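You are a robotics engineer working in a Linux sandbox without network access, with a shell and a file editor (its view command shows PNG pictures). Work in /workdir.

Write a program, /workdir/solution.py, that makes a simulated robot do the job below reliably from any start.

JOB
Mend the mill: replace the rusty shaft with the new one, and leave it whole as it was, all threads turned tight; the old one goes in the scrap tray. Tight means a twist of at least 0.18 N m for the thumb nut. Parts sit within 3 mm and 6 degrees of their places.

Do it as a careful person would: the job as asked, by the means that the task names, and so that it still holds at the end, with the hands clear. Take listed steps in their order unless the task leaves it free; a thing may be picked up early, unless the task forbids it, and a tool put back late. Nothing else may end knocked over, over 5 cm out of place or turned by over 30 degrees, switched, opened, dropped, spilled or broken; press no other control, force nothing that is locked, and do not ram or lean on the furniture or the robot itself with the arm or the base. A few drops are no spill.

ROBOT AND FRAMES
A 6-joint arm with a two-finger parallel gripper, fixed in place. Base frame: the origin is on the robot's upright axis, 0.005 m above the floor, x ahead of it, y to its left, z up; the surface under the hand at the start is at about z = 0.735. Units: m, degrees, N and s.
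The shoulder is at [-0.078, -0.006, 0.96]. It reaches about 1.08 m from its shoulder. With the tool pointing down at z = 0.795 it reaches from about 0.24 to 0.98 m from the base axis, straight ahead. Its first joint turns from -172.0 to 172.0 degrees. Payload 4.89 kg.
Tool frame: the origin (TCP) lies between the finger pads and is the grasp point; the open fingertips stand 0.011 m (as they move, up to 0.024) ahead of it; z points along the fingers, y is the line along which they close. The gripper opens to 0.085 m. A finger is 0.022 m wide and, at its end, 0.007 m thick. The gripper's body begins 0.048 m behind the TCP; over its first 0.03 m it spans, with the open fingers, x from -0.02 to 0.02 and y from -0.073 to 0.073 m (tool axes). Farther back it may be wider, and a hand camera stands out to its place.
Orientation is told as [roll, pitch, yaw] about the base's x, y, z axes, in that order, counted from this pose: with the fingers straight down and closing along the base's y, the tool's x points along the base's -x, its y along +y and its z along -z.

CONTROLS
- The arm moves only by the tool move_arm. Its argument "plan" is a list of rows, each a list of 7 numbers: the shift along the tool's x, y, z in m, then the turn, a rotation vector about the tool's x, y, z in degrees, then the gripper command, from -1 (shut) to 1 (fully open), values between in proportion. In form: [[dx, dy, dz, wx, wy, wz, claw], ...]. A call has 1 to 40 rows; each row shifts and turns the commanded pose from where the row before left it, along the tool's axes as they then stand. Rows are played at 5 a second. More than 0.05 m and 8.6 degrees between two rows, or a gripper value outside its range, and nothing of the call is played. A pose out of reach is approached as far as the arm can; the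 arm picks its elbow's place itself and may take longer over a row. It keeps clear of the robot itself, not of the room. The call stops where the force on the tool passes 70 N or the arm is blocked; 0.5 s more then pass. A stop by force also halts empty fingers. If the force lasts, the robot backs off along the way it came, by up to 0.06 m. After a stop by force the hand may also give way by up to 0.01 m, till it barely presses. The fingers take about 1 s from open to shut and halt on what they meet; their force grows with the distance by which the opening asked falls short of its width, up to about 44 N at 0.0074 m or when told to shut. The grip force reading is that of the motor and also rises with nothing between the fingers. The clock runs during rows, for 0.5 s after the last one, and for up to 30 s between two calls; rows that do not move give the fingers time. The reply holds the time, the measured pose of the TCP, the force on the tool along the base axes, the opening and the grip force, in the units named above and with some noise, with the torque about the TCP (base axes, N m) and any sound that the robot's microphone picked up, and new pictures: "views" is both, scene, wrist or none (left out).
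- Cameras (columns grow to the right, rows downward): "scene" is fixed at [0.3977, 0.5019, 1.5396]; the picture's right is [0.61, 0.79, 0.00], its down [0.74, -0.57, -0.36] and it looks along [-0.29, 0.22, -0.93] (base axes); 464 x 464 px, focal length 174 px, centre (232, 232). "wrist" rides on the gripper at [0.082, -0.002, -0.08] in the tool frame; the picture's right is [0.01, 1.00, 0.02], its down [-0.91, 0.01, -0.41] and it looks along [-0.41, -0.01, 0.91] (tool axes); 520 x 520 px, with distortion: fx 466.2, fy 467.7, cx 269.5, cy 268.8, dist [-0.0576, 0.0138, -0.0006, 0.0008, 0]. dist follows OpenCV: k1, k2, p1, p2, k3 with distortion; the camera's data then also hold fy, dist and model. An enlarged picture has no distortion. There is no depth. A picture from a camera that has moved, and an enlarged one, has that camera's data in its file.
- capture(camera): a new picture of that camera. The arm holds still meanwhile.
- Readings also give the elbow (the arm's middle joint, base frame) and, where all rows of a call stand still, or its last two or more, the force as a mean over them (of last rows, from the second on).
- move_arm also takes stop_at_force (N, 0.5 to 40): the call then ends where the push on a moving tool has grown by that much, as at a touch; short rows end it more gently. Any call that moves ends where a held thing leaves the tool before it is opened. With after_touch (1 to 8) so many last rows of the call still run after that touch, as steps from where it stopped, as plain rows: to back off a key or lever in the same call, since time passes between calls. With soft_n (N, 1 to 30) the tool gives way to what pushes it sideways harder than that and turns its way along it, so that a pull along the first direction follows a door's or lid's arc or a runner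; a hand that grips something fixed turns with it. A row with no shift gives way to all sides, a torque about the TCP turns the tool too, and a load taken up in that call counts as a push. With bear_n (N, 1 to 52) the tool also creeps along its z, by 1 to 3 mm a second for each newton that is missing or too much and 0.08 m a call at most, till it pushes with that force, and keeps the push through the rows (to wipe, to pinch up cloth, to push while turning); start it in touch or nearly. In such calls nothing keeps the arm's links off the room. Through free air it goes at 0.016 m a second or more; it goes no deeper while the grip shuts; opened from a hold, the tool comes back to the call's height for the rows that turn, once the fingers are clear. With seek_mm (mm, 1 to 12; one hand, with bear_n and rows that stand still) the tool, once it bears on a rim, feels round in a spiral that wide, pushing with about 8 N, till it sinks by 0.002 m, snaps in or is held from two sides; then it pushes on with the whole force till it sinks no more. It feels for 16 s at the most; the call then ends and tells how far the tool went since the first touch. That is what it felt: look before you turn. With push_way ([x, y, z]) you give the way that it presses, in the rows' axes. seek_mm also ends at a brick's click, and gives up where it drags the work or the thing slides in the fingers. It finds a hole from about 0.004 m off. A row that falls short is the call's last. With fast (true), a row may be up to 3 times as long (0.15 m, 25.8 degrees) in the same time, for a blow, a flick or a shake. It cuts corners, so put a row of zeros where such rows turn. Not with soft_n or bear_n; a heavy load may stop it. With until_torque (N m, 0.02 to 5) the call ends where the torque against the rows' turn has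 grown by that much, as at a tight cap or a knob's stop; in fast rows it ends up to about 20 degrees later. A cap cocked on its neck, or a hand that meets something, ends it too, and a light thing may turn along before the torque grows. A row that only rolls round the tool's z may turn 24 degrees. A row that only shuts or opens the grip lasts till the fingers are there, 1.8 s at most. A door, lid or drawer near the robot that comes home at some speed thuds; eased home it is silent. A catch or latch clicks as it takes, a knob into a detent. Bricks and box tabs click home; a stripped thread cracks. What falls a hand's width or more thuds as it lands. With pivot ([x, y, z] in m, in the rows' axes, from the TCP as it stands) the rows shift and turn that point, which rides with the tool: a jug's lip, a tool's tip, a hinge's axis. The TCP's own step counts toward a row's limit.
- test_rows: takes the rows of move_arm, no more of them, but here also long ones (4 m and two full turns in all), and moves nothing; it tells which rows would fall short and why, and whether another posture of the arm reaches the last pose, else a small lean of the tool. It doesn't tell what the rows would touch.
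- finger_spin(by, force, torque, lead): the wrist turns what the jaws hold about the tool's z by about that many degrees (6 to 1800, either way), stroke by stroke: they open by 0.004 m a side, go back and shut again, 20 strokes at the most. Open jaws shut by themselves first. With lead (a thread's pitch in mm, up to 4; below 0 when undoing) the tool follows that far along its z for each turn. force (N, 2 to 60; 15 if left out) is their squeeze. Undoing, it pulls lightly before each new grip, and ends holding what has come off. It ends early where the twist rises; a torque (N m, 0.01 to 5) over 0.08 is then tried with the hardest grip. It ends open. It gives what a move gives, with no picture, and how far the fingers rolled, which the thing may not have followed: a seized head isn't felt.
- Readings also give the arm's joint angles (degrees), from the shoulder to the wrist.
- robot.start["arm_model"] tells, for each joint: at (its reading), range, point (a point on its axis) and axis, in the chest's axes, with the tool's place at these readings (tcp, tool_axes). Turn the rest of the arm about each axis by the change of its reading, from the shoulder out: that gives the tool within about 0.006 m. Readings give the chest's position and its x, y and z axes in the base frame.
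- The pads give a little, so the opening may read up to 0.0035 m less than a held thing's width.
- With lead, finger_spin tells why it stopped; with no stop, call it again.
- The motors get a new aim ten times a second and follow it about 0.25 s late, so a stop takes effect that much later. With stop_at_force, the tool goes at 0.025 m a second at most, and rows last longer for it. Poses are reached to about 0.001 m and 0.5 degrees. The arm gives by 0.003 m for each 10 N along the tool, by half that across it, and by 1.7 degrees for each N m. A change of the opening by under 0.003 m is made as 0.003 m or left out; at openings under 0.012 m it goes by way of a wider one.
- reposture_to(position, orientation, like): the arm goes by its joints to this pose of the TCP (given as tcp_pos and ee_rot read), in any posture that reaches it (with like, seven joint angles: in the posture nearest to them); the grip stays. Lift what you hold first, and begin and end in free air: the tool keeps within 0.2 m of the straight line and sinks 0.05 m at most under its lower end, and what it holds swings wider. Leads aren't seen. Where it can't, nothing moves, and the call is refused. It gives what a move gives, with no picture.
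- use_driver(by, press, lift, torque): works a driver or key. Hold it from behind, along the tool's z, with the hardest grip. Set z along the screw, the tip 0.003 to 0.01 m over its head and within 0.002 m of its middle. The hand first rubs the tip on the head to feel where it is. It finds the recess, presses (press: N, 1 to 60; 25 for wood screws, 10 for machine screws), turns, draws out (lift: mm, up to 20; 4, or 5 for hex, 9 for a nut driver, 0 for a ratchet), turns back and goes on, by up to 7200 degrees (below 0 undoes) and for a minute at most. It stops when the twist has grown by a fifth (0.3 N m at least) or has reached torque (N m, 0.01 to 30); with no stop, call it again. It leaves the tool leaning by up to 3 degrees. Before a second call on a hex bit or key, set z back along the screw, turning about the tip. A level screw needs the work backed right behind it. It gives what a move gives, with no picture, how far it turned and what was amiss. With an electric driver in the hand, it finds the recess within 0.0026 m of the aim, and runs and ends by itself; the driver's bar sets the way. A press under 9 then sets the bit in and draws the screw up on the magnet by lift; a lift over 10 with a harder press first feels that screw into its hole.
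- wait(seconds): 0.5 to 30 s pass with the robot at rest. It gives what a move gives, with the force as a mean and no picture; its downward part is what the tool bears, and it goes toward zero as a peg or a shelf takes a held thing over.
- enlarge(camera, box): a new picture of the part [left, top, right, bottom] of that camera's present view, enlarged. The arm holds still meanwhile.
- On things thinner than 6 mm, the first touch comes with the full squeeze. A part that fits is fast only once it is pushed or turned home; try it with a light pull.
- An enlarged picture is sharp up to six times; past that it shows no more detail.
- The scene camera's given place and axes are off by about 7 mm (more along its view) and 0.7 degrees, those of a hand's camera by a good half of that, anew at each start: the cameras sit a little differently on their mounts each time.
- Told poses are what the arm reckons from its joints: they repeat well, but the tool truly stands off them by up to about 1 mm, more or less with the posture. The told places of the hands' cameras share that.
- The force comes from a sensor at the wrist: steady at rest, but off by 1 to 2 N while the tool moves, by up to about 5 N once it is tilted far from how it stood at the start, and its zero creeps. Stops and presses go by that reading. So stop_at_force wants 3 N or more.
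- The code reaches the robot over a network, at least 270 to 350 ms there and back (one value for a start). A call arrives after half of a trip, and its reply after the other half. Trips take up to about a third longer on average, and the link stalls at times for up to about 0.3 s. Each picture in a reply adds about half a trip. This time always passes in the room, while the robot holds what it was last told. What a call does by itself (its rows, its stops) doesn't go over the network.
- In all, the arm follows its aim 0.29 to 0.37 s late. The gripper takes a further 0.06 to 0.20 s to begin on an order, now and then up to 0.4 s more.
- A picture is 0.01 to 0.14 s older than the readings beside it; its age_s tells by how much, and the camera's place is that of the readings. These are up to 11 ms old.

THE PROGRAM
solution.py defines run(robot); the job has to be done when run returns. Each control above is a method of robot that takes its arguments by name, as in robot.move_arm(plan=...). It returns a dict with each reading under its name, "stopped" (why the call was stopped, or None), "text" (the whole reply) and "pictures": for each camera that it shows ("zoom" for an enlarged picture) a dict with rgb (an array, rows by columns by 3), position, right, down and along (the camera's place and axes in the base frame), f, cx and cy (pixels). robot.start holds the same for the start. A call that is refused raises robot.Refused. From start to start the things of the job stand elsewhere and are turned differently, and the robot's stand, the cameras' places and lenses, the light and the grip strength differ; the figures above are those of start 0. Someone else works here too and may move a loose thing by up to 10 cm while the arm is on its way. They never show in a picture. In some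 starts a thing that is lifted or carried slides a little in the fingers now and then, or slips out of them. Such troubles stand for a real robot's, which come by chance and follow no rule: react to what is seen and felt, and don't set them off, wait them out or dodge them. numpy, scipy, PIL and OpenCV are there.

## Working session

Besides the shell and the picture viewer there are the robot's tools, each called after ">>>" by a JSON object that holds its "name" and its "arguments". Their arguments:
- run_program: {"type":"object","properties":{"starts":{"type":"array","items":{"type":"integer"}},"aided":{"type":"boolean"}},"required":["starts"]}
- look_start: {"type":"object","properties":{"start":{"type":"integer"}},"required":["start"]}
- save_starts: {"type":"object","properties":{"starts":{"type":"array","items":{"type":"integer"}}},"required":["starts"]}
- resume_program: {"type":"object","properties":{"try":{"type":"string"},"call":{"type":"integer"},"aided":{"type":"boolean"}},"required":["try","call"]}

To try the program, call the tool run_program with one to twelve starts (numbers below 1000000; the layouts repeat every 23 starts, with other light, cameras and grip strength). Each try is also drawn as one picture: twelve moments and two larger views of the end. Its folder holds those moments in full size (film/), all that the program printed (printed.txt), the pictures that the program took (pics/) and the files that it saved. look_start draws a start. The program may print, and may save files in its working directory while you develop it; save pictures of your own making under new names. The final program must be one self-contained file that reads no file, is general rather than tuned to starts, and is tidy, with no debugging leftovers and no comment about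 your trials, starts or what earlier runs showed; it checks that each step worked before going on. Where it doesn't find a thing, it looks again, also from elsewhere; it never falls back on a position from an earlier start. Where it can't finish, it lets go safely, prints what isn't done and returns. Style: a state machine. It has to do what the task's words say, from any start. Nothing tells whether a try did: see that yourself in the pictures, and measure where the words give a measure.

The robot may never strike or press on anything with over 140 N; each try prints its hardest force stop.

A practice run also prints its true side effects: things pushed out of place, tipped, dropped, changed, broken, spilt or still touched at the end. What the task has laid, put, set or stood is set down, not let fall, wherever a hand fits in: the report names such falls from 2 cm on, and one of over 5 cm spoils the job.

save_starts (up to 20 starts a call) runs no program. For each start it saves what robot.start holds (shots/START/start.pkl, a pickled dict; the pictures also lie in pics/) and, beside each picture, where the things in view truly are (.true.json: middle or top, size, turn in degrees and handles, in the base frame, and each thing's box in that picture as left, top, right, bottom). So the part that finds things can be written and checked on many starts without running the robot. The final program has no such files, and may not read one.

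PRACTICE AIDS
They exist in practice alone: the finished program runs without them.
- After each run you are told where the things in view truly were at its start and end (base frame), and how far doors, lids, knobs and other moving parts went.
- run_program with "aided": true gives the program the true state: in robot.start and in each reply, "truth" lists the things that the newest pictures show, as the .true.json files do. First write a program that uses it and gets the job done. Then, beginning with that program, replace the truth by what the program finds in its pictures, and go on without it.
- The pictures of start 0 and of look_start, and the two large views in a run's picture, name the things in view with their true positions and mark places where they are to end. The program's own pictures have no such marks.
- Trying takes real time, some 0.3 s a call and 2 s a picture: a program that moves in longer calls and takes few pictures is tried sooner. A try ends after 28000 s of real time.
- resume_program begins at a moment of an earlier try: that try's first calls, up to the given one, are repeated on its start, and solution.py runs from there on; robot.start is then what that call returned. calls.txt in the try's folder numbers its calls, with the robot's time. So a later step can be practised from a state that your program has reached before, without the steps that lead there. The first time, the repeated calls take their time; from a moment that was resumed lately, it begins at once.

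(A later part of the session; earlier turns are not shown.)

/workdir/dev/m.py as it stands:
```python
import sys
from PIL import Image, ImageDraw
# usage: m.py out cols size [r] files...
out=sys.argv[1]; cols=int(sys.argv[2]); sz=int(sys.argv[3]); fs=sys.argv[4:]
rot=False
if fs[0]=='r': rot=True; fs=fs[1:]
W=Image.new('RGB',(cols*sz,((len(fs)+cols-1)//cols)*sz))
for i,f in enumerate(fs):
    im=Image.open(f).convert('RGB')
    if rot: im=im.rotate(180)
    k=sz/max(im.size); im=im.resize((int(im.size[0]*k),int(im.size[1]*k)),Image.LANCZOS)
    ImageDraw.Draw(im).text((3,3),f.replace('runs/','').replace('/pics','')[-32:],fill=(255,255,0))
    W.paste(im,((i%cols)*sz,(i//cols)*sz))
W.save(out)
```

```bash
    DONE = auto()


class Hopeless(Exception):
    """The job can't be finished."""


class Job:
    """The state machine. Each state is the method of its name and returns the next state."""

    def __init__(self, robot):
        self.robot, self.arm = robot, Arm(robot)
        self.bench = None
        self.views = []           # of the table, before anything was moved
        self.part = None          # the part being worked on
        self.hold = None          # the grasp on it
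        self.grip = None          # its pose in the tool frame while it is held
        self.target = None        # where it enters the mill
        self.threaded = set()     # the nuts that are on their threads
        self.tight = False
        self.tries = Counter()

    def run(self):
        state = State.FIND_MILL
        while state is not State.DONE:
            log(state.name, self.part.name if self.part else "", "t", self.arm.reply["time_s"], "call", self.robot.calls); checkpoint(self, state)  #DEV
            try:
                state = getattr(self, state.name.lower())()
            except (Trouble, Hopeless, self.robot.Refused) as trouble:
                print(f"{state.name.lower()}: {trouble}")
                log("!! TROUBLE", repr(trouble))  #DEV
                if state in (State.GIVE_UP, State.WITHDRAW):
                    state = State.WITHDRAW if state is State.GIVE_UP else State.DONE
                elif isinstance(trouble, Hopeless) or not self.bench:
                    state = State.GIVE_UP
                else:
                    state = State.RECOVER

    def attempt(self, what, limit):
        self.tries[what] += 1
        if self.tries[what] > limit:
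            raise Hopeless(f"could not {what}")

    # finding the mill and what lies about it

    def find_mill(self):
        arm = self.arm
        bearings = list(range(-105, 106, 26))
        while bearings:
            here = arm.polar(arm.pose)[0]
            bearing = min(bearings, key=lambda angle: abs(angle - here) + abs(angle - self.first_bearing()) * 2)
            bearings.remove(bearing)
            pose = shift(*arm.shoulder[:2], TABLE_GUESS + 0.4) @ turn(z=bearing) @ shift(0.55) @ down(0, 8)
            self.swing_to(pose)
            guess = self.spot_mill(self.views[-1:])
            if guess is not None and self.measure_mill(guess):
                self.threaded = set(self.nuts())
                return State.SURVEY
        raise Hopeless("the mill is nowhere to be seen")

    def first_bearing(self):
        return self.arm.polar(self.arm.first.tool)[0]

    def swing_to(self, pose):
        for step in self.arm.arc(pose)[1:]:
            self.arm.line(step, 0.048)
        self.views.append(self.arm.jaws(self.arm.OPEN).look())

    def spot_mill(self, views):
        """The mill's rough pose, found by its green plate, or None."""
        spots = blobs(views, green, 0.13, np.append(self.arm.shoulder[:2], TABLE_GUESS + 0.074), 1.05, [])
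        poses = [scaled(shift(*spot[:2], TABLE_GUESS) @ turn(z=yaw), MM)
                 for spot in itertools.islice(spots, 10) for yaw in range(0, 180, 6)]
        found = []
        for pose, flip in itertools.product(best_shifts(views, FRAME, poses, [], 0.025, 6), (0, 180)):
            start = scaled(pose, 1 / MM) @ turn(z=flip)
            x, _ = fit(views, lambda x, _: whole_mill(scaled(start @ nudge(x), MM * (1 + x[6]))),
                       [0.01, 0.01, 0.005, 0, 0, 4, 0.04], blur=(8, 6, 4, 3, 2, 2))
            bodies = whole_mill(scaled(start @ nudge(x), MM * (1 + x[6])))
            found.append((sum(odds(views, *body, bodies)[0] for body in bodies), start @ nudge(x)))
        score, pose = max(found, key=lambda item: item[0], default=(0, None))
        log("   mill odds", round(score))  #DEV
        return pose if score > 100 else None

    def measure_mill(self, guess):
        """Fits the mill's pose and size and the camera's mount to views from several sides."""
        arm, heart = self.arm, guess[:3, 3] + 0.12 * UP
        bearing = arm.bearing(heart)
        for distance, swing, lean in ((0.26, -75, 0), (0.27, 0, 35), (0.24, 0, 0), (0.26, 75, 0)):
            self.swing_to(shift(z=0.02 * (lean > 0)) @ arm.viewpoint(heart, distance, bearing + swing, lean))
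        for side in (0.12, -0.16):
            target = guess[:3, 3] + apply(turn(z=bearing), [-0.1, side, 0])
            self.swing_to(arm.viewpoint(target, 0.5, arm.bearing(target), 0))

        def model(x, view):
            view.remount(nudge(x[7:]))
            return whole_mill(scaled(guess @ nudge(x), MM * (1 + x[6])))

        spread = [0.01, 0.01, 0.01, 0, 0, 3, 0.04, 0.005, 0.004, 0.008, 0.6, 0.6, 0.6]
        x, support = fit(self.views[-7:], model, spread, blur=(14, 10, 8, 6, 5, 4, 3, 2, 1.5, 1, 1))
        log("   mill", round(support, 2), (guess @ nudge(x))[:3, 3], heading((guess @ nudge(x))[:, 0]), "k", x[6], "mount", x[7:10] * 1000, x[10:], "moved", x[:3] * 1000)  #DEV
        if support < 0.58:
            return False
        arm.mount = nudge(x[7:])
        for view in self.views:
            view.remount(arm.mount)
        self.bench = Bench(arm, guess @ nudge(x), MM * (1 + x[6]))
        return True

    def survey(self):
        bench = self.bench
        if not (bench.find_tray(self.views, 0.6) or bench.hunt(bench.tray)):
            raise Hopeless("the scrap tray is nowhere to be seen")
        for thing in (bench.new_shaft, bench.block):
            score, pose = bench.search(thing, self.views, 0.4)
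            if score > 40:
                thing.pose, thing.place = pose, Place.TABLE
        if bench.new_shaft.place is Place.UNKNOWN and not bench.hunt(bench.new_shaft):
            raise Hopeless("the new shaft is nowhere to be seen")
        return State.CHOOSE

    # the order of work

    def nuts(self):
        return [part for part in self.bench.parts if part.kind is NUT_KIND]

    def missing(self):
        """The parts that the mended mill still lacks, from the bottom up."""
        return [part for part in [self.bench.new_shaft, *self.bench.parts[1:]]
                if part.place is not Place.MILL]

    def building(self):
        return self.bench.parts[0].place is Place.TRAY

    def choose(self):
        rusty = self.bench.parts[0]
        if not self.building():
            self.part = [rusty, *(part for part in self.bench.parts if part.place is Place.MILL)][-1]
        elif len(self.threaded) == 2 and not self.tight:
            return State.TIGHTEN
        elif self.missing():
            self.part = self.missing()[0]
        else:
            return State.INSPECT
        return State.LOCATE

    def locate(self):
        """With the hand still empty, looks at the part and at where it is to go."""
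        bench, part = self.bench, self.part
        self.attempt(f"{'fit' if self.building() else 'take out'} the {part.name}", 8)
        if self.building():
            self.target = self.way_in(part)
        elif part is bench.parts[0] and not bench.hunt(bench.tray):
            raise Hopeless("the scrap tray is nowhere to be seen")
        if part.place is Place.TABLE and part is bench.new_shaft and not bench.confirm(part, part.pose):
            part.place = Place.UNKNOWN
        if part.place is Place.UNKNOWN and not bench.hunt(part):
            raise Hopeless(f"the {part.name} is nowhere to be seen")
        return State.GRASP

    def way_in(self, part):
        """The part's seat, moved over to the shaft's square end if the part is threaded on that."""
        bench, shaft = self.bench, self.bench.new_shaft
        if part.kind not in (BAR_KIND, COLLAR_KIND, CRANK_KIND):
            return part.seat
        top, views = apply(shaft.body(shaft.seat)[1], SQUARE_END.middle), []
        for swing in (-35, 35):
            bench.view(top, 0.17, swing, 5)
            views.append(self.arm.zoom(top, 0.04))
        end, bodies = Thing("square end", Kind(SQUARE_END), shaft.size, shaft.seat, Place.MILL), bench.bodies(shaft)
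        poses = [end.body(shaft.seat @ turn(z=yaw))[1] for yaw in range(-45, 45, 5)]
        start = scaled(best_shifts(views, SQUARE_END, poses, bodies, 0.0028, 1)[0], 1 / end.size)
        x, support = fit(views, lambda x, _: [end.body(start @ nudge(x))],
                         [0.001, 0.001, 0.0005, 0, 0, 4], bodies, (3, 2, 2, 1.5))
        off = inv(shaft.seat) @ start @ nudge(x)
        log("   square", round(support, 2), off[:3, 3] * 1000, heading(off[:, 0])); truth(self, shaft, start @ nudge(x)); show(views, [end.body(start @ nudge(x))], "square")  #DEV
        if support < 0.35:
            raise Trouble("the shaft's end is not where it should be")
        twist = wrap(heading(off[:, 0]), 90) if part.kind is CRANK_KIND else 0
        return part.seat @ shift(*off[:2, 3]) @ turn(z=twist)

    # taking a part

    def plan_grasp(self, part):
        """The easiest grasp on a part, and the part's pose as that grasp has it."""
        bench, options = self.bench, []
        in_mill = part.place is Place.MILL
        loose = bench.bodies(part, [Place.TABLE])
        for rank, hold in enumerate(part.kind.grasps):
            tool, gap = hold.tool(part.size), hold.gap * MM
            for spin in part.kind.mill_spins if in_mill else part.kind.spins:
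                pose = (at(part.seat, part.pose[:3, 3]) if in_mill else part.pose) @ turn(z=spin)
                cost = bench.strain(pose @ tool, gap, loose if in_mill else bench.bodies(part))
                options.append((cost + 0.4 * rank, hold, pose))
        cost, hold, pose = min(options, key=lambda option: option[0])
        log("   plan", round(cost, 2), hold, "rel yaw", round(self.arm.polar(pose @ hold.tool(part.size))[2]))  #DEV
        if np.isinf(cost):
            raise Hopeless(f"the hand can't get at the {part.name}")
        return hold, pose

    def grasp(self):
        arm, bench, part = self.arm, self.bench, self.part
        self.hold, pose = self.plan_grasp(part)
        tool = self.hold.tool(part.size)
        tips = apply(pose @ tool, hand_points(self.hold.gap * MM)[:6])[:, 2].min()
        hover = max(0.045, part.skin()[:, 2].max() + 0.02 - tips)
        view = bench.travel(shift(z=hover) @ pose @ tool).jaws(max(0.05, self.hold.gap * MM)).look()
        score, seen = bench.best_of(part, [pose], [view], 0.002 if part.place is Place.MILL else 0.006)
        log("   seen", round(score), (seen - pose)[:3, 3] * 1000, rotvec(inv(pose) @ seen)); truth(self, part, seen); show([view], [part.body(seen)], "seen", bench.bodies(part))  #DEV
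        if part.place is Place.TABLE and score < 5:
            part.place = Place.UNKNOWN
            return State.LOCATE
        part.pose = seen if score >= 5 and part not in self.threaded else pose
        arm.jaws(self.hold.gap * MM).line(shift(z=hover - 0.012) @ part.pose @ tool).pause().play()
        arm.trim()
        goal = (part.pose @ tool)[2, 3]
        if arm.lower(goal, 5.0, 0.004) and arm.pose[2, 3] > goal + 0.002:
            raise Trouble(f"the fingers met something on their way to the {part.name}")
        return State.UNSCREW if part in self.threaded else State.LIFT

    def regrip_nut(self, wrist):
        """Opens, rolls the wrist to an angle and shuts on the nut again."""
        arm = self.arm
        arm.held_width = None
        arm.jaws(NUT_KIND.grasps[0].gap * MM).roll(wrist - arm.wrist).pause().jaws(0).play()
        if abs(arm.width - NUT_KIND.grasps[0].width * self.bench.size) > 0.003:
            raise Trouble("there is no nut between the fingers")

    def on_thread(self):
        """Pulls lightly on the gripped nut; tells whether its thread holds it."""
        arm = self.arm
        arm.pause(3).play()
        z, force = arm.pose[2, 3], arm.reply["mean force"][2]
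        arm.rise(0.004, 0.002).pause(4).play()
        risen, pull = arm.pose[2, 3] - z, force - arm.reply["mean force"][2]
        log("   pull", round(risen * 1000, 1), round(pull, 1), force, "err", round((z - arm.aim[2, 3] + .004) * 1000, 1))  #DEV
        held = arm.aim[2, 3] - arm.pose[2, 3] > 0.0012 and pull > 3
        arm.rise(-0.004).play()
        return held

    def unscrew(self):
        arm, nut = self.arm, self.part
        for stroke in range(12):
            self.regrip_nut(STROKE / 2)
            arm.roll(-STROKE, -PITCH * MM * STROKE / 360).play()
            log("   undo", arm.reply["torque"], arm.reply["wrist_force"], arm.pose[2, 3])  #DEV
            if stroke >= 3 and not self.on_thread():
                self.threaded.discard(nut)
                self.regrip_nut(0)
                nut.pose = arm.pose @ inv(self.hold.tool(nut.size))
                return State.LIFT
        raise Trouble(f"the {nut.name} does not come off")

    def lift(self):
        arm, bench, part = self.arm, self.bench, self.part
        view = arm.jaws(0).look()
        if abs(arm.width - self.hold.width * part.size) > min(0.004, 0.6 * self.hold.width * MM):
            raise Trouble(f"the fingers missed the {part.name}")
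        seen = bench.refine(part, part.pose, [view], (0.001, 0.001, 0, 0, 0, 2))
        log("   gripped", arm.width, (seen - part.pose)[:3, 3] * 1000); truth(self, part, seen)  #DEV
        self.grip = inv(arm.pose) @ seen
        height = part.kind.entry * part.size + 0.006 if part.place is Place.MILL else 0.012
        part.place, arm.held_width = Place.HAND, arm.width
        if arm.rise(height, 0.005).play(stop_at_force=15):
            raise Trouble(f"the {part.name} is stuck")
        self.see_grip()
        if self.building():
            return State.SEAT
        return State.SCRAP if part is bench.parts[0] else State.PARK

    def see_grip(self):
        """Plays the queued rows, and sees how the part then sits in the fingers."""
        arm, bench, part = self.arm, self.bench, self.part
        view = arm.look()
        pads = arm.pose @ shift(z=finger_reach(arm.width) - 0.008)
        start = inv(pads) @ arm.pose @ self.grip
        x, support = fit([view], lambda x, _: [part.body(pads @ nudge(x) @ start)],
                         [0.002, 0.001, 0.002, 1.5, 5, 1.5], bench.bodies(part), (6, 4, 3, 2, 1.5, 1.5))
        log("   grip", round(support, 2), x[:3] * 1000, x[3:], "odds", round(bench.belief(part, arm.pose @ self.grip, [view])), round(bench.belief(part, pads @ nudge(x) @ start, [view])), "w", arm.width)  #DEV
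        part.pose = pads @ nudge(x) @ start
        truth(self, part, part.pose); show([view], [part.body()], "grip", bench.bodies(part))  #DEV
        self.grip = inv(arm.pose) @ part.pose
        return view

    def carry(self, pose):
        """Queues the way that takes the held part to a pose."""
        self.bench.travel(pose @ inv(self.grip), self.part.skin(self.grip))

    def steer(self, pose, step=0.02):
        """Queues a straight move of the held part to a pose."""
        return self.arm.line(pose @ inv(self.grip), step)

    def release(self, place):
        arm, part = self.arm, self.part
        part.pose, part.place, arm.held_width = arm.pose @ self.grip, place, None
        arm.jaws(self.hold.gap * MM).pause().rise(0.02, 0.01).rise(0.025).play()

    # putting a part down

    def set_down(self, pose, place):
        """Sets the held part down at a pose; tells whether it came to rest there."""
        arm = self.arm
        self.steer(shift(z=0.012) @ pose, 0.025)
        self.see_grip()
        self.steer(shift(z=0.006) @ pose).play()
        goal = (pose @ inv(self.grip))[2, 3]
        arm.lower(goal - 0.008)
        log("   set down at", round((arm.pose[2, 3] - goal) * 1000, 1))  #DEV
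        if arm.pose[2, 3] > goal + 0.006:
            return False
        self.release(place)
        return True

    def parking(self, part):
        """Yields poses for the held part on bare table, those near the mill's front first."""
        arm, bench = self.arm, self.bench
        bodies = bench.bodies(part)
        grid, room = bench.bare(self.views, bench.mill[:3, 3], 0.36, whole_mill(scaled(bench.mill, bench.size)))
        front = bench.mill[:3, 3] - apply(turn(z=arm.bearing(bench.mill[:3, 3])), [0.14, 0, 0])
        spots = grid[::3, ::3][room[::3, ::3] > 0.04]
        for spot in spots[np.argsort(np.linalg.norm(spots - front, axis=1))]:
            pose = part.resting(turn(z=heading(part.pose[:, 1]) - 90), spot)
            skin = part.skin(pose)
            cells = np.round((skin[:, :2] - grid[0, 0, :2]) / 0.005).astype(int).clip(0, len(room) - 1)
            tool = pose @ inv(self.grip)
            if (room[cells[:, 0], cells[:, 1]].min() > 0.03 and gap_to(skin, bodies).min() > 0.04
                    and arm.reaches(tool)
                    and gap_to(apply(tool, hand_points(self.hold.gap * MM)), bodies).min() > 0.025):
                yield pose

    def park(self):
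        bench, part = self.bench, self.part
        pose = next(self.parking(part), None)
        if pose is None:
            raise Hopeless(f"there is no room to put the {part.name} down")
        self.carry(shift(z=0.09) @ pose)
        self.see_grip()
        if not self.set_down(pose, Place.TABLE):
            raise Trouble(f"something is under the {part.name}")
        view = self.arm.look()
        score, part.pose = bench.best_of(part, [pose], [view], 0.006)
        log("   parked", round(score), (part.pose - pose)[:3, 3] * 1000); truth(self, part, part.pose)  #DEV
        return State.CHOOSE

    def scrap(self):
        bench, shaft, tray = self.bench, self.part, self.bench.tray
        lying = turn(*shaft.kind.rests[0])
        poses = [shaft.resting(turn(z=heading(tray.pose[:, 0]) + yaw) @ lying, tray.pose[:3, 3] + 0.003 * UP)
                 for yaw in (0, 180, 15, -15, 165, 195)]
        costs = [bench.strain(shift(z=0.005) @ pose @ inv(self.grip), self.hold.gap * MM,
                              bench.bodies(tray)) + 0.1 * rank for rank, pose in enumerate(poses)]
        log("   scrap", np.round(costs, 2))  #DEV
        if np.isinf(min(costs)):
            raise Hopeless("the hand can't get at the scrap tray")
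        pose = poses[int(np.argmin(costs))]
        self.carry(shift(z=0.09) @ pose)
        self.see_grip()
        if not self.set_down(pose, Place.TRAY):
            raise Trouble("the rusty shaft does not reach the tray's floor")
        self.arm.look(); truth(self, shaft, shaft.pose)  #DEV
        return State.CHOOSE

    def push_to(self, pose):
        """Feels the held part down to a pose, seeking its hole where it catches."""
        arm = self.arm
        goal = (pose @ inv(self.grip))[2, 3]
        for _ in range(3):
            if not arm.lower(goal - 0.002) or arm.pose[2, 3] < goal + 0.002:
                log("   down", round((arm.pose[2, 3] - goal) * 1000, 1))  #DEV
                return True
            caught = arm.pose[2, 3]
            log("   CAUGHT", round((caught - goal) * 1000, 1))  #DEV
            if self.part.kind is HOPPER_KIND:
                break
            arm.pause(3).play(bear_n=6, seek_mm=3)
            log("   seek", arm.reply.get("the tool went since the first touch"), arm.reply["time_s"])  #DEV
            arm.aim = arm.pose
            if arm.pose[2, 3] > caught - 0.0015:
                break
        return arm.pose[2, 3] < goal + 0.002

    def seat(self):
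        arm, bench, part = self.arm, self.bench, self.part
        self.attempt(f"seat the {part.name}", 8)
        spin = turn(z=min(part.kind.mill_spins, key=lambda spin: bench.strain(
            self.target @ turn(z=spin) @ inv(self.grip), self.hold.gap * MM,
            bench.bodies(part, [Place.TABLE]))))
        target, entry = self.target @ spin, part.kind.entry * part.size
        above = bench.ceiling() - target[2, 3]
        self.carry(shift(z=above) @ target)
        if above > entry + 0.045:
            self.see_grip()
            self.steer(shift(z=above) @ target).pause(1)
        self.steer(shift(z=entry + 0.01) @ target)
        self.see_grip()
        self.steer(shift(z=entry + 0.004) @ target).pause().play()
        arm.trim()
        if part.kind is BAR_KIND:
            seated = self.push_to(shift(z=entry - 0.007) @ target)
            if seated:
                self.steer(shift(z=entry - 0.01) @ part.seat).pause().play()
                seated = self.push_to(part.seat)
        else:
            seated = self.push_to(shift(z=0.005 * (part.kind is NUT_KIND)) @ target)
        if not seated:
            arm.rise(entry, 0.005).play()
            return State.SEAT
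        if part.kind is NUT_KIND:
            return State.SCREW
        if part.kind is CRANK_KIND:
            now = arm.pose @ self.grip
            self.steer(at(part.seat, now[:3, 3])).pause().play()
            log("   crank turned", arm.reply["torque"], arm.reply["wrist_force"])  #DEV
        self.release(Place.MILL)
        self.arm.look(); truth(self, part, part.seat)  #DEV
        return State.CHOOSE

    # the nuts

    def screw(self):
        """Starts the nut on its thread and runs it down to a little short of the bar."""
        arm, nut = self.arm, self.part
        start = STROKE / 2 - arm.wrist
        arm.roll(start, 0.001).play()
        nut.place = Place.MILL
        for _ in range(5):
            self.regrip_nut(-STROKE / 2)
            stopped = arm.roll(STROKE, PITCH * MM * STROKE / 360).play(until_torque=SNUG + 0.03)
            log("   run", stopped, arm.reply["torque"], arm.reply["wrist_force"], arm.pose[2, 3], "from", round(start))  #DEV
        if not self.on_thread():
            raise Trouble(f"the {nut.name} has not taken its thread")
        self.threaded.add(nut)
        self.release(Place.MILL)
        arm.roll(-arm.wrist).play()
        return State.CHOOSE

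    def nut_gaps(self):
        """How far each nut is seen to stand over its seat."""
        bench, gaps = self.bench, {}
        for nut in self.nuts():
            bench.view(nut.middle(nut.seat), 0.2, 0, 30)
            view = self.arm.zoom(nut.middle(nut.seat), 0.05)
            nut.pose = bench.refine(nut, shift(z=0.001) @ nut.seat, [view], (1e-4, 1e-4, 0.002, 0, 0, 0), (5, 3, 2, 1.5))
            gaps[nut] = nut.pose[2, 3] - nut.seat[2, 3]
            log("   gap", nut.name, round(gaps[nut] * 1000, 2)); truth(self, nut, nut.pose); show([view], [nut.body()], "gap")  #DEV
        return gaps

    def to_nut(self, nut):
        arm, hold = self.arm, NUT_KIND.grasps[0]
        tool = nut.seat @ shift(z=0.0005) @ turn(z=90) @ hold.tool(nut.size)
        arm.jaws(hold.gap * MM)
        self.bench.travel(shift(z=0.015) @ tool).pause().play()
        arm.trim()
        if arm.lower(tool[2, 3], 5.0, 0.004):
            raise Trouble(f"the fingers met something on their way to the {nut.name}")

    def leave_nut(self):
        self.arm.jaws(NUT_KIND.grasps[0].gap * MM).pause(1).rise(0.02).roll(-self.arm.wrist).play()

    def tighten(self):
        """Brings the nuts down in turn, so that the bar stays level, until neither gives."""
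        arm, nuts = self.arm, self.nuts()
        self.attempt("tighten the nuts", 3)
        gaps = self.nut_gaps()
        lead = (gaps[nuts[0]] - gaps[nuts[1]]) / (PITCH * MM) * 360
        order = nuts if lead > 0 else nuts[::-1]
        angle, firm, snug = min(abs(lead) + 70, STROKE), 0, False
        for nut in order * 10:
            self.to_nut(nut)
            if snug:
                arm.reply = self.robot.finger_spin(by=100, lead=PITCH, force=30, torque=TIGHT)
                arm.aim = arm.pose
                stopped = "torque asked for" in (arm.reply["stopped"] or "")
                log("   spin", nut.name, arm.reply["stopped"], arm.reply["fingers rolled"], arm.reply["time_s"])  #DEV
                firm = (firm + 1 if arm.reply["fingers rolled"] < 15 else 1) if stopped else 0
            else:
                self.regrip_nut(-angle / 2)
                snug = arm.roll(angle, PITCH * MM * angle / 360).play(until_torque=SNUG)
                log("   snug", nut.name, snug, round(arm.wrist + angle / 2), arm.reply["torque"], arm.reply["wrist_force"])  #DEV
                angle = 140
            self.leave_nut()
            self.arm.look(); truth(self, nut, nut.seat); truth(self, self.bench.parts[3], self.bench.parts[3].seat)  #DEV
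            if firm == 3:
                self.tight = True
                return State.CHOOSE
        raise Trouble("the nuts do not come tight")

    # ending

    def inspect(self):
        return State.WITHDRAW

    def recover(self):
        self.attempt("get over its troubles", 12)
        self.arm.rows, self.arm.held_width = [], None
        self.arm.look(); truth(self, self.part, self.part.pose)  #DEV
        return State.GIVE_UP

    def give_up(self):
        print("Not done.")
        return State.WITHDRAW

    def withdraw(self):
        arm = self.arm
        arm.rows, arm.held_width = [], None
        arm.rise(max(0.0, TABLE_GUESS + 0.33 - arm.aim[2, 3])).pause().play()
        return State.DONE


def run(robot):
    robot = Spy(robot)  #DEV
    Job(robot).run()
E
cat > dev/devtools.py <<'E'
import pickle, os, time, copy, traceback
np.set_printoptions(precision=2, suppress=True, linewidth=200, formatter={'float_kind': lambda v: ('%.4f' if 0 < abs(v) < 1.3 and _FINE[0] else '%.1f') % v})
_FINE = [False]
_log = [None]
def log(*a):
    if _log[0] is None: _log[0] = open('log.txt', 'w')
    out = []
    for x in a:
        _FINE[0] = isinstance(x, (np.ndarray, tuple)) and len(x) == 3 and (isinstance(x, tuple) or (0.7 < x[2] < 1.3 and 0.3 < np.hypot(x[0], x[1]) < 1.1))
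        out.append('%.4g' % x if isinstance(x, float) else str(x))
    _log[0].write(' '.join(out) + '\n'); _log[0].flush()
class Spy:
    def __init__(s, r): s.r = r; s.start = r.start; s.Refused = r.Refused; s.calls = 0; s.truth = None; _SPY[0] = s
    def __getattr__(s, n):
        def f(**k):
            r = getattr(s.r, n)(**k); s.calls += 1
            if r.get('pictures'): s.truth = r.get('truth')
            for key in r:
                if 'sound' in key or 'heard' in key: log('   SOUND', key, r[key], 't', r.get('time_s'))
            return r
        return f
_SPY = [None]
def truth(job, part, pose):
    T = job.robot.truth
    if not T: return
    key = {'left nut': 'nut', 'right nut': 'nut'}.get(part.name, part.name)
    sk = part.skin(pose); c = part.middle(pose)
    T = sorted([t for t in T if key in t['name'] and 'centre' in t], key=lambda t: np.linalg.norm(c - t['centre']))
    if not T: log('      T none'); return
    t = T[0]; d = (np.array(t['centre']) - c) * 1000
    log('      T', t['name'], 'true-est(mill axes)', np.round(job.bench.mill[:3, :3].T @ d, 1).tolist(), 'yaw', t['yaw'], round(heading(pose[:, 0]), 1), 'tilt', t['tilt'], round(tilt(pose), 1), t['foot_top_z'])
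def show(views, bodies, tag, others=()):
    os.makedirs('ov', exist_ok=True)
    for i, view in enumerate(views):
        k = 2; im = cv2.resize(view.rgb, None, fx=k, fy=k, interpolation=cv2.INTER_CUBIC); allp = []
        im = cv2.LUT(im, (255 * (np.arange(256) / 255.) ** .75).astype(np.uint8))
        for sh, po in bodies:
            _, px, n = view.outline(sh, po, list(bodies) + list(others)); allp.append(px)
            for p in px: cv2.circle(im, tuple(int(round(v)) for v in ((p + .5) * k - .5) * 8), 14, (0, 255, 255), -1, cv2.LINE_AA, 3)
        if sum(map(len, allp)):
            p = np.vstack(allp) * k; c = (p.min(0) + p.max(0)) / 2; h = min(im.shape[0] / 2, (p.max(0) - p.min(0)).max() / 2 + 70); c = c.clip(h, im.shape[0] - h)
            im = im[int(c[1] - h):int(c[1] + h), int(c[0] - h):int(c[0] + h)]
        cv2.imwrite('ov/%03d_%s%d.jpg' % (_SPY[0].calls, tag, i), im[::-1, ::-1, ::-1])
def checkpoint(job, state): pass
cv2.setNumThreads(1)
E
cat > dev/build.sh <<'E'
#!/bin/sh
# build.sh [final]: concatenate src into solution.py (with or without the logging lines)
cd /workdir
if [ "$1" = final ]; then cat src/*.py | grep -v '#DEV' > solution.py
else (cat src/*.py; cat dev/devtools.py) > solution.py; fi
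python3 -c "import ast;ast.parse(open('/workdir/solution.py').read())" && wc -l solution.py
E
chmod +x dev/build.sh; dev/build.sh; sed -i 's/^def whole(pose).*/whole=whole_mill/' dev/data.py; python3 -c "
import sys; sys.path.insert(0,'/workdir'); import solution"; rm -rf __pycache__
```

```text
1520 solution.py
```

>>> {"name": "run_program", "arguments": {"starts": [0,13], "aided": true}}

```text
start 0: the program ran to its end; ended at 392 s after 131 calls; force stops 0; side effects: none; picture: runs/013_start0/film.png
truly, at the start (base frame, m): new shaft middle [0.465, 0.733, 0.794], turned -84.0 degrees; ring burr middle [0.242, 0.732, 0.82], turned -38.0 degrees; brass hopper middle [0.242, 0.732, 0.848], turned -38.0 degrees; bridge bar middle [0.242, 0.732, 0.876], turned -38.0 degrees; mill crank middle [0.273, 0.708, 0.92], turned -38.0 degrees; thumb nut middle [0.198, 0.766, 0.887], turned 176.0 degrees; rusty shaft middle [0.242, 0.732, 0.856], turned -38.0 degrees; scrap tray top [0.47, 0.51, 0.738], turned -23.0 degrees
truly, at the end (base frame, m): new shaft middle [0.465, 0.733, 0.794], turned -84.0 degrees; ring burr middle [0.242, 0.732, 0.82], turned -38.0 degrees; brass hopper middle [0.018, 0.596, 0.758], turned -38.0 degrees; bridge bar middle [0.062, 0.674, 0.739], turned -39.0 degrees; mill crank middle [0.198, 0.583, 0.757], turned -37.0 degrees; rusty shaft middle [0.242, 0.732, 0.856], turned -38.0 degrees; scrap tray top [0.47, 0.51, 0.738], turned -23.0 degrees; wooden block middle [0.41, 0.674, 0.769], turned -33.0 degrees
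grasp: the fingers met something on their way to the ring burr
Not done.

start 13: the program ran to its end; ended at 435 s after 141 calls; force stops 0; side effects: none; picture: runs/013_start13/film.png
truly, at the start (base frame, m): new shaft middle [0.367, 0.702, 0.8], turned 6.0 degrees; brass hopper middle [0.309, 0.636, 0.852], turned -44.0 degrees; bridge bar middle [0.309, 0.636, 0.879], turned -44.0 degrees; mill crank middle [0.335, 0.61, 0.921], turned -44.0 degrees; thumb nut middle [0.271, 0.673, 0.89], turned 103.0 degrees; scrap tray top [0.517, 0.392, 0.747], turned -34.0 degrees; scrap tray middle [0.517, 0.392, 0.76], turned -34.0 degrees
truly, at the end (base frame, m): new shaft middle [0.367, 0.702, 0.8], turned 6.0 degrees; bridge bar middle [0.264, 0.366, 0.748], turned -44.0 degrees; mill crank middle [0.249, 0.486, 0.765], turned -44.0 degrees; thumb nut middle [0.338, 0.484, 0.751], turned -131.0 degrees; rusty shaft middle [0.309, 0.636, 0.86], turned -44.0 degrees; scrap tray top [0.517, 0.392, 0.747], turned -34.0 degrees; wooden block middle [0.464, 0.565, 0.758], turned -31.0 degrees; leaflet middle [0.386, 0.968, 0.868], turned -49.0 degrees; scrap tray middle [0.517, 0.392, 0.76], turned -34.0 degrees
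grasp: the fingers met something on their way to the ring burr
Not done.
```

```bash
cd /workdir && wc -l src/* && grep -v undo runs/013_start0/log.txt | cut -c1-170 ; tail -8 runs/013_start13/log.txt | cut -c1-300
```

```text
  101 src/10_geometry.py
  131 src/20_solids.py
  126 src/30_models.py
  150 src/40_fitting.py
   68 src/50_search.py
  145 src/60_arm.py
  216 src/70_bench.py
  538 src/80_job.py
 1475 total
FIND_MILL  t 0 call 0
   mill odds -78
   mill odds 496
   mill 0.71 [0.2418 0.7317 0.7343] -38.28 k 0.001522 mount [-3.5 0.1 8.5] [0.1 0.2 0.2] moved [1.6 -1.8 0.6]
SURVEY  t 35.6 call 8
   tray 125 (array([0.4594, 0.5111, 0.7343]), 157.05067625832044, array([0.8948, 1.0120, 1.0667]))
   search new shaft (0, 0, 0) 183 [0.4653 0.7321 0.7343]
   search wooden block (0, 0, 0) 40 [0.4227 0.6853 0.7343]
   search wooden block (90, 0, 0) 284 [0.4013 0.6619 0.7684]
CHOOSE  t 35.6 call 8
LOCATE crank t 35.6 call 8
GRASP crank t 35.6 call 8
   plan 1.13 Grasp(point=(0, 0, 2.5), width=22.0, gap=36, yaw=180, lean=0.0, depth=0.0) rel yaw 66
   seen 67 [2.0 -2.1 0.0] [0.0 0.0 0.4]
      T mill crank true-est(mill axes) [-0.5, 0.8, -0.3] yaw -38 -37.9 tilt 3 0 [0.896, 0.944]
   trim [-1.0 0.4 -1.2] [0.1 -0.2 -0.2]
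LIFT crank t 53.6 call 12
   gripped 0.0216 [-0.3 -0.5 0.0]
      T mill crank true-est(mill axes) [-1.3, 0.6, -0.3] yaw -38 -37.5 tilt 3 0 [0.896, 0.944]
   grip 0.75 [-0.1 0.2 -1.2] [-0.6 -0.3 -0.3] odds 27 48 w 0.0216
      T mill crank true-est(mill axes) [-1.4, 0.6, -1.0] yaw -38 -37.1 tilt 3 0.7 [0.917, 0.965]
PARK crank t 59.1 call 15
   grip 0.86 [-1.7 -0.1 1.6] [1.2 -2.6 0.4] odds 65 63 w 0.0216
      T mill crank true-est(mill axes) [-0.4, 0.3, 1.9] yaw -38 -37.5 tilt 3 3.2 [0.819, 0.867]
   grip 0.88 [0.2 -0.1 -0.2] [-0.4 0.1 0.1] odds 57 59 w 0.0216
      T mill crank true-est(mill axes) [-0.5, 0.7, 2.5] yaw -37 -37.2 tilt 0 0.4 [0.746, 0.791]
   stop: stopped in row 6: the force on the tool changed by as much as was asked; the commanded pose now lies on the row's line, as far along as the tool got [0.1679, 0.6
   set down at -0.4
   parked 84 [0.3 0.7 0.0]
      T mill crank true-est(mill axes) [0.4, 0.8, 1.7] yaw -37 -36.8 tilt 0 0 [0.735, 0.779]
CHOOSE crank t 73.2 call 21
LOCATE collar t 73.2 call 21
GRASP collar t 73.2 call 21
   plan 0.06 Grasp(point=(0, 0, 5), width=21.3, gap=36, yaw=0.0, lean=0.0, depth=0.0) rel yaw 6
   seen 56 [-0.0 -0.8 0.0] [0.0 0.0 0.0]
      T spacer collar true-est(mill axes) [-0.5, 0.9, 0.6] yaw -38 81.7 tilt 0 0 [0.88, 0.899]
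   trim [0.4124 -0.8808 0.7843] [0.0 -0.0 0.2]
LIFT collar t 85.3 call 25
   gripped 0.0204 [-0.7 -0.2 0.0]
      T spacer collar true-est(mill axes) [-0.0, 1.5, 0.6] yaw -38 81.7 tilt 0 0 [0.88, 0.899]
   grip 0.83 [-1.2 -0.3 1.7] [-0.3 0.8 0.0] odds 58 62 w 0.0204
      T spacer collar true-est(mill axes) [0.3, 0.4, 1.9] yaw -37 81.7 tilt 0 0.9 [0.921, 0.941]
PARK collar t 91.8 call 28
   grip 0.87 [-0.5 0.1 0.3] [0.5 -0.2 -0.0] odds 61 61 w 0.0204
      T spacer collar true-est(mill axes) [1.0, -0.2, 2.0] yaw -37 81.8 tilt 1 0.5 [0.825, 0.845]
   grip 0.87 [-0.1 0.1 0.2] [0.2 0.0 -0.0] odds 62 62 w 0.0204
      T spacer collar true-est(mill axes) [1.3, -0.2, 2.6] yaw -37 81.8 tilt 1 0.3 [0.748, 0.768]
   stop: stopped in row 6: the force on the tool changed by as much as was asked; the commanded pose now lies on the row's line, as far along as the tool got [0.1676, 0.5
   set down at -1.9
   parked 84 [0.5 0.4 0.0]
      T spacer collar true-est(mill axes) [0.6, 0.3, 0.9] yaw -36 81.7 tilt 0 0 [0.735, 0.754]
CHOOSE collar t 106.2 call 34
LOCATE right nut t 106.2 call 34
GRASP right nut t 106.2 call 34
   plan 0.06 Grasp(point=(0, 0, 3.5), width=24.4, gap=35, yaw=0.0, lean=0.0, depth=0.0) rel yaw -5
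   seen 50 [-0.4 0.4 0.0] [0.0 0.0 0.0]
      T thumb nut true-est(mill axes) [0.6, 0.8, 2.0] yaw 113 66.7 tilt 0 0 [0.881, 0.895]
   trim [0.9 0.7 1.0] [0.3 0.3 0.2]
UNSCREW right nut t 117.8 call 38
   pull 0 10.9 0.51 err 1.6
   pull 3.3 0.4 0.17 err 2.5
LIFT right nut t 178 call 55
   gripped 0.0244 [-1.7 -1.0 0.0]
      T thumb nut true-est(mill axes) [-0.1, 1.9, -0.6] yaw -40 61.4 tilt 0 0.1 [0.885, 0.899]
   grip 0.81 [-1.6 -0.2 1.9] [0.5 -0.7 0.0] odds 48 53 w 0.0244
      T thumb nut true-est(mill axes) [0.1, 0.5, 1.1] yaw -40 61.4 tilt 0 0.9 [0.908, 0.922]
PARK right nut t 183 call 58
   grip 0.85 [-0.1 -0.6 -0.1] [0.2 -0.2 -0.0] odds 43 47 w 0.0244
      T thumb nut true-est(mill axes) [0.1, -0.3, 1.5] yaw -41 60.9 tilt 1 0.1 [0.828, 0.842]
   grip 0.84 [0.1 0.4 0.2] [-0.3 -0.2 -0.0] odds 43 51 w 0.0244
      T thumb nut true-est(mill axes) [-0.1, 0.4, 2.0] yaw -41 60.9 tilt 1 0.3 [0.749, 0.764]
   stop: stopped in row 8: the force on the tool changed by as much as was asked; the commanded pose now lies on the row's line, as far along as the tool got [0.1067, 0.5
   set down at -0.6
   parked 61 [-1.2 0.9 0.0]
      T thumb nut true-est(mill axes) [0.8, 1.1, 1.4] yaw -42 61.4 tilt 0 0 [0.735, 0.748]
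CHOOSE right nut t 198.2 call 64
LOCATE left nut t 198.2 call 64
GRASP left nut t 198.2 call 64
   plan 0.02 Grasp(point=(0, 0, 3.5), width=24.4, gap=35, yaw=0.0, lean=0.0, depth=0.0) rel yaw 2
   seen 59 [-0.4 0.0 0.0] [0.0 0.0 0.0]
      T thumb nut true-est(mill axes) [0.3, 0.0, 1.0] yaw 176 81.7 tilt 0 0 [0.88, 0.894]
UNSCREW left nut t 208.4 call 67
   pull 0 10.8 0.42 err 1.6
   pull 0.1 8.1 -2.71 err 2
   pull 4.2 0.6 0.27 err 2.6
LIFT left nut t 285.2 call 89
   gripped 0.0235 [-0.6 -2.2 0.0]
      T thumb nut true-est(mill axes) [-0.5, 2.7, -1.4] yaw -2 69.8 tilt 0 0.1 [0.885, 0.899]
   grip 0.79 [-2.1 1.3 2.7] [0.3 -1.5 0.1] odds 37 50 w 0.0235
      T thumb nut true-est(mill axes) [0.8, 1.1, 1.2] yaw -2 69.7 tilt 0 1.5 [0.908, 0.922]
PARK left nut t 290.2 call 92
   grip 0.82 [-0.3 -0.6 0.4] [-0.1 -0.4 -0.0] odds 46 40 w 0.0235
      T thumb nut true-est(mill axes) [1.0, 0.1, 1.8] yaw -2 69.2 tilt 1 0.4 [0.828, 0.842]
   grip 0.84 [0.4 -0.2 0.0] [-0.2 0.2 -0.0] odds 42 43 w 0.0235
      T thumb nut true-est(mill axes) [0.0, 0.1, 1.7] yaw -2 69.2 tilt 2 0.1 [0.751, 0.765]
   stop: stopped in row 7: the force on the tool changed by as much as was asked; the commanded pose now lies on the row's line, as far along as the tool got [0.2252, 0.4
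   set down at -0.8
   parked 61 [-2.8 -0.9 0.0]
      T thumb nut true-est(mill axes) [0.1, 1.5, 1.4] yaw -2 69.7 tilt 0 0 [0.735, 0.748]
CHOOSE left nut t 305.1 call 98
LOCATE bridge bar t 305.1 call 98
GRASP bridge bar t 305.1 call 98
   plan 1.13 Grasp(point=(0, 0, 1.5), width=23.2, gap=38, yaw=180, lean=0.0, depth=0.0) rel yaw 66
   seen 94 [0.3 -0.2 0.0] [0.0 0.0 -0.1]
      T bridge bar true-est(mill axes) [-0.4, 0.3, 1.3] yaw -38 -38.3 tilt 0 0 [0.871, 0.88]
LIFT bridge bar t 315.6 call 101
   gripped 0.0232 [-0.2 -0.9 0.0]
      T bridge bar true-est(mill axes) [-0.2, 0.4, 1.3] yaw -39 -38.6 tilt 0 0 [0.871, 0.88]
   grip 0.83 [0.0 -0.1 -0.6] [0.2 0.3 -0.0] odds 97 94 w 0.0232
      T bridge bar true-est(mill axes) [-0.2, 0.2, 0.5] yaw -39 -38.6 tilt 0 0.3 [0.922, 0.93]
PARK bridge bar t 322.5 call 104
   grip 0.82 [-0.4 0.1 0.5] [-0.3 -0.6 0.1] odds 98 100 w 0.0232
      T bridge bar true-est(mill axes) [-0.5, 0.9, 0.8] yaw -39 -39.1 tilt 0 0.4 [0.825, 0.834]
   grip 0.78 [0.2 -0.0 -0.1] [0.4 -0.2 -0.0] odds 101 99 w 0.0232
      T bridge bar true-est(mill axes) [0.2, 0.8, 0.3] yaw -39 -39.1 tilt 1 0.3 [0.746, 0.756]
   stop: stopped in row 6: the force on the tool changed by as much as was asked; the commanded pose now lies on the row's line, as far along as the tool got [0.0619, 0.6
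   set down at 0.3
   parked 160 [-0.7 2.3 0.0]
      T bridge bar true-est(mill axes) [0.7, 0.5, 0.7] yaw -39 -39.1 tilt 0 0 [0.735, 0.744]
CHOOSE bridge bar t 336.6 call 110
LOCATE hopper t 336.6 call 110
GRASP hopper t 336.6 call 110
   plan 1.29 Grasp(point=(0, -42.4, 37.8), width=3.7, gap=11.5, yaw=0.0, lean=0.0, depth=0.0) rel yaw -116
   seen 118 [-0.3 0.5 0.0] [0.0 0.0 0.0]
      T brass hopper true-est(mill axes) [0.5, 0.1, 0.9] yaw -38 -38.3 tilt 0 0 [0.824, 0.871]
   trim [0.1 0.4 0.1] [-0.1 -0.0 -0.7]
   trim [-1.0 -0.7 -0.0] [-0.1 -0.0 -0.2]
LIFT hopper t 353.4 call 115
   gripped 0.0036 [-0.2 -0.3 0.0]
      T brass hopper true-est(mill axes) [0.3, -0.8, 0.9] yaw -38 -38.3 tilt 0 0 [0.824, 0.871]
   grip 0.75 [0.1 -0.2 0.4] [0.2 0.2 -0.0] odds 42 57 w 0.0036
      T brass hopper true-est(mill axes) [0.3, -0.5, 1.3] yaw -38 -38.3 tilt 0 0.4 [0.84, 0.886]
PARK hopper t 358.8 call 118
   grip 0.69 [0.1 -0.1 -0.3] [0.0 -0.2 -0.1] odds 60 59 w 0.0036
      T brass hopper true-est(mill axes) [0.5, 0.4, 0.7] yaw -38 -38.2 tilt 0 0.3 [0.823, 0.871]
   grip 0.7 [-0.1 0.2 0.2] [-0.0 -0.0 0.0] odds 71 67 w 0.0036
      T brass hopper true-est(mill axes) [-0.0, -0.2, 1.2] yaw -38 -38.2 tilt 0 0.2 [0.745, 0.793]
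   stop: stopped in row 6: the force on the tool changed by as much as was asked; the commanded pose now lies on the row's line, as far along as the tool got [-0.0079, 0.
   set down at -0.2
   parked 112 [1.0 -0.8 0.0]
      T brass hopper true-est(mill axes) [0.0, 0.2, 0.6] yaw -38 -38.3 tilt 0 0 [0.735, 0.782]
CHOOSE hopper t 374.2 call 124
LOCATE ring burr t 374.2 call 124
GRASP ring burr t 374.2 call 124
   plan 0.06 Grasp(point=(0, 0, 21), width=52.4, gap=66, yaw=0.0, lean=35, depth=8) rel yaw 6
   seen 66 [-0.5 -0.9 0.0] [0.0 0.0 0.0]
      T ring burr true-est(mill axes) [-0.2, 1.3, -0.1] yaw -38 81.7 tilt 0 0 [0.809, 0.832]
   trim [5.7 0.1 5.2] [-0.6492 0.2158 1.2078]
   trim [5.7 -0.1 5.0] [-0.6669 -0.0872 1.0500]
   stop: stopped in row 3: the force on the tool changed by as much as was asked; the commanded pose now lies on the row's line, as far along as the tool got [0.2405, 0.7
!! TROUBLE Trouble('the fingers met something on their way to the ring burr')
RECOVER ring burr t 387.9 call 129
      T ring burr true-est(mill axes) [-0.2, 1.3, -0.1] yaw -38 81.7 tilt 0 0 [0.809, 0.832]
GIVE_UP ring burr t 389.3 call 130
WITHDRAW ring burr t 389.3 call 130
   trim [4.6 -0.3 4.0] [-0.8917 -0.0858 1.0147]
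   trim [4.5 -0.6 3.5] [-0.7334 0.0143 1.0946]
   stop: stopped in row 3: the force on the tool changed by as much as was asked; the commanded pose now lies on the row's line, as far along as the tool got [0.3055, 0.629, 0.8833] [-2.0, -0.1, -1.1]
!! TROUBLE Trouble('the fingers met something on their way to the ring burr')
RECOVER ring burr t 430.8 call 139
      T ring burr true-est(mill axes) [-0.3, 0.4, 0.4] yaw -44 75.9 tilt 0 0 [0.815, 0.837]
GIVE_UP ring burr t 432.1 call 140
WITHDRAW ring burr t 432.1 call 140
```

```bash
cd /workdir && python3 dev/m.py /tmp/m.png 5 380 $(ls runs/013_start0/ov/*.jpg | head -15)
```

```text
(no output)
```

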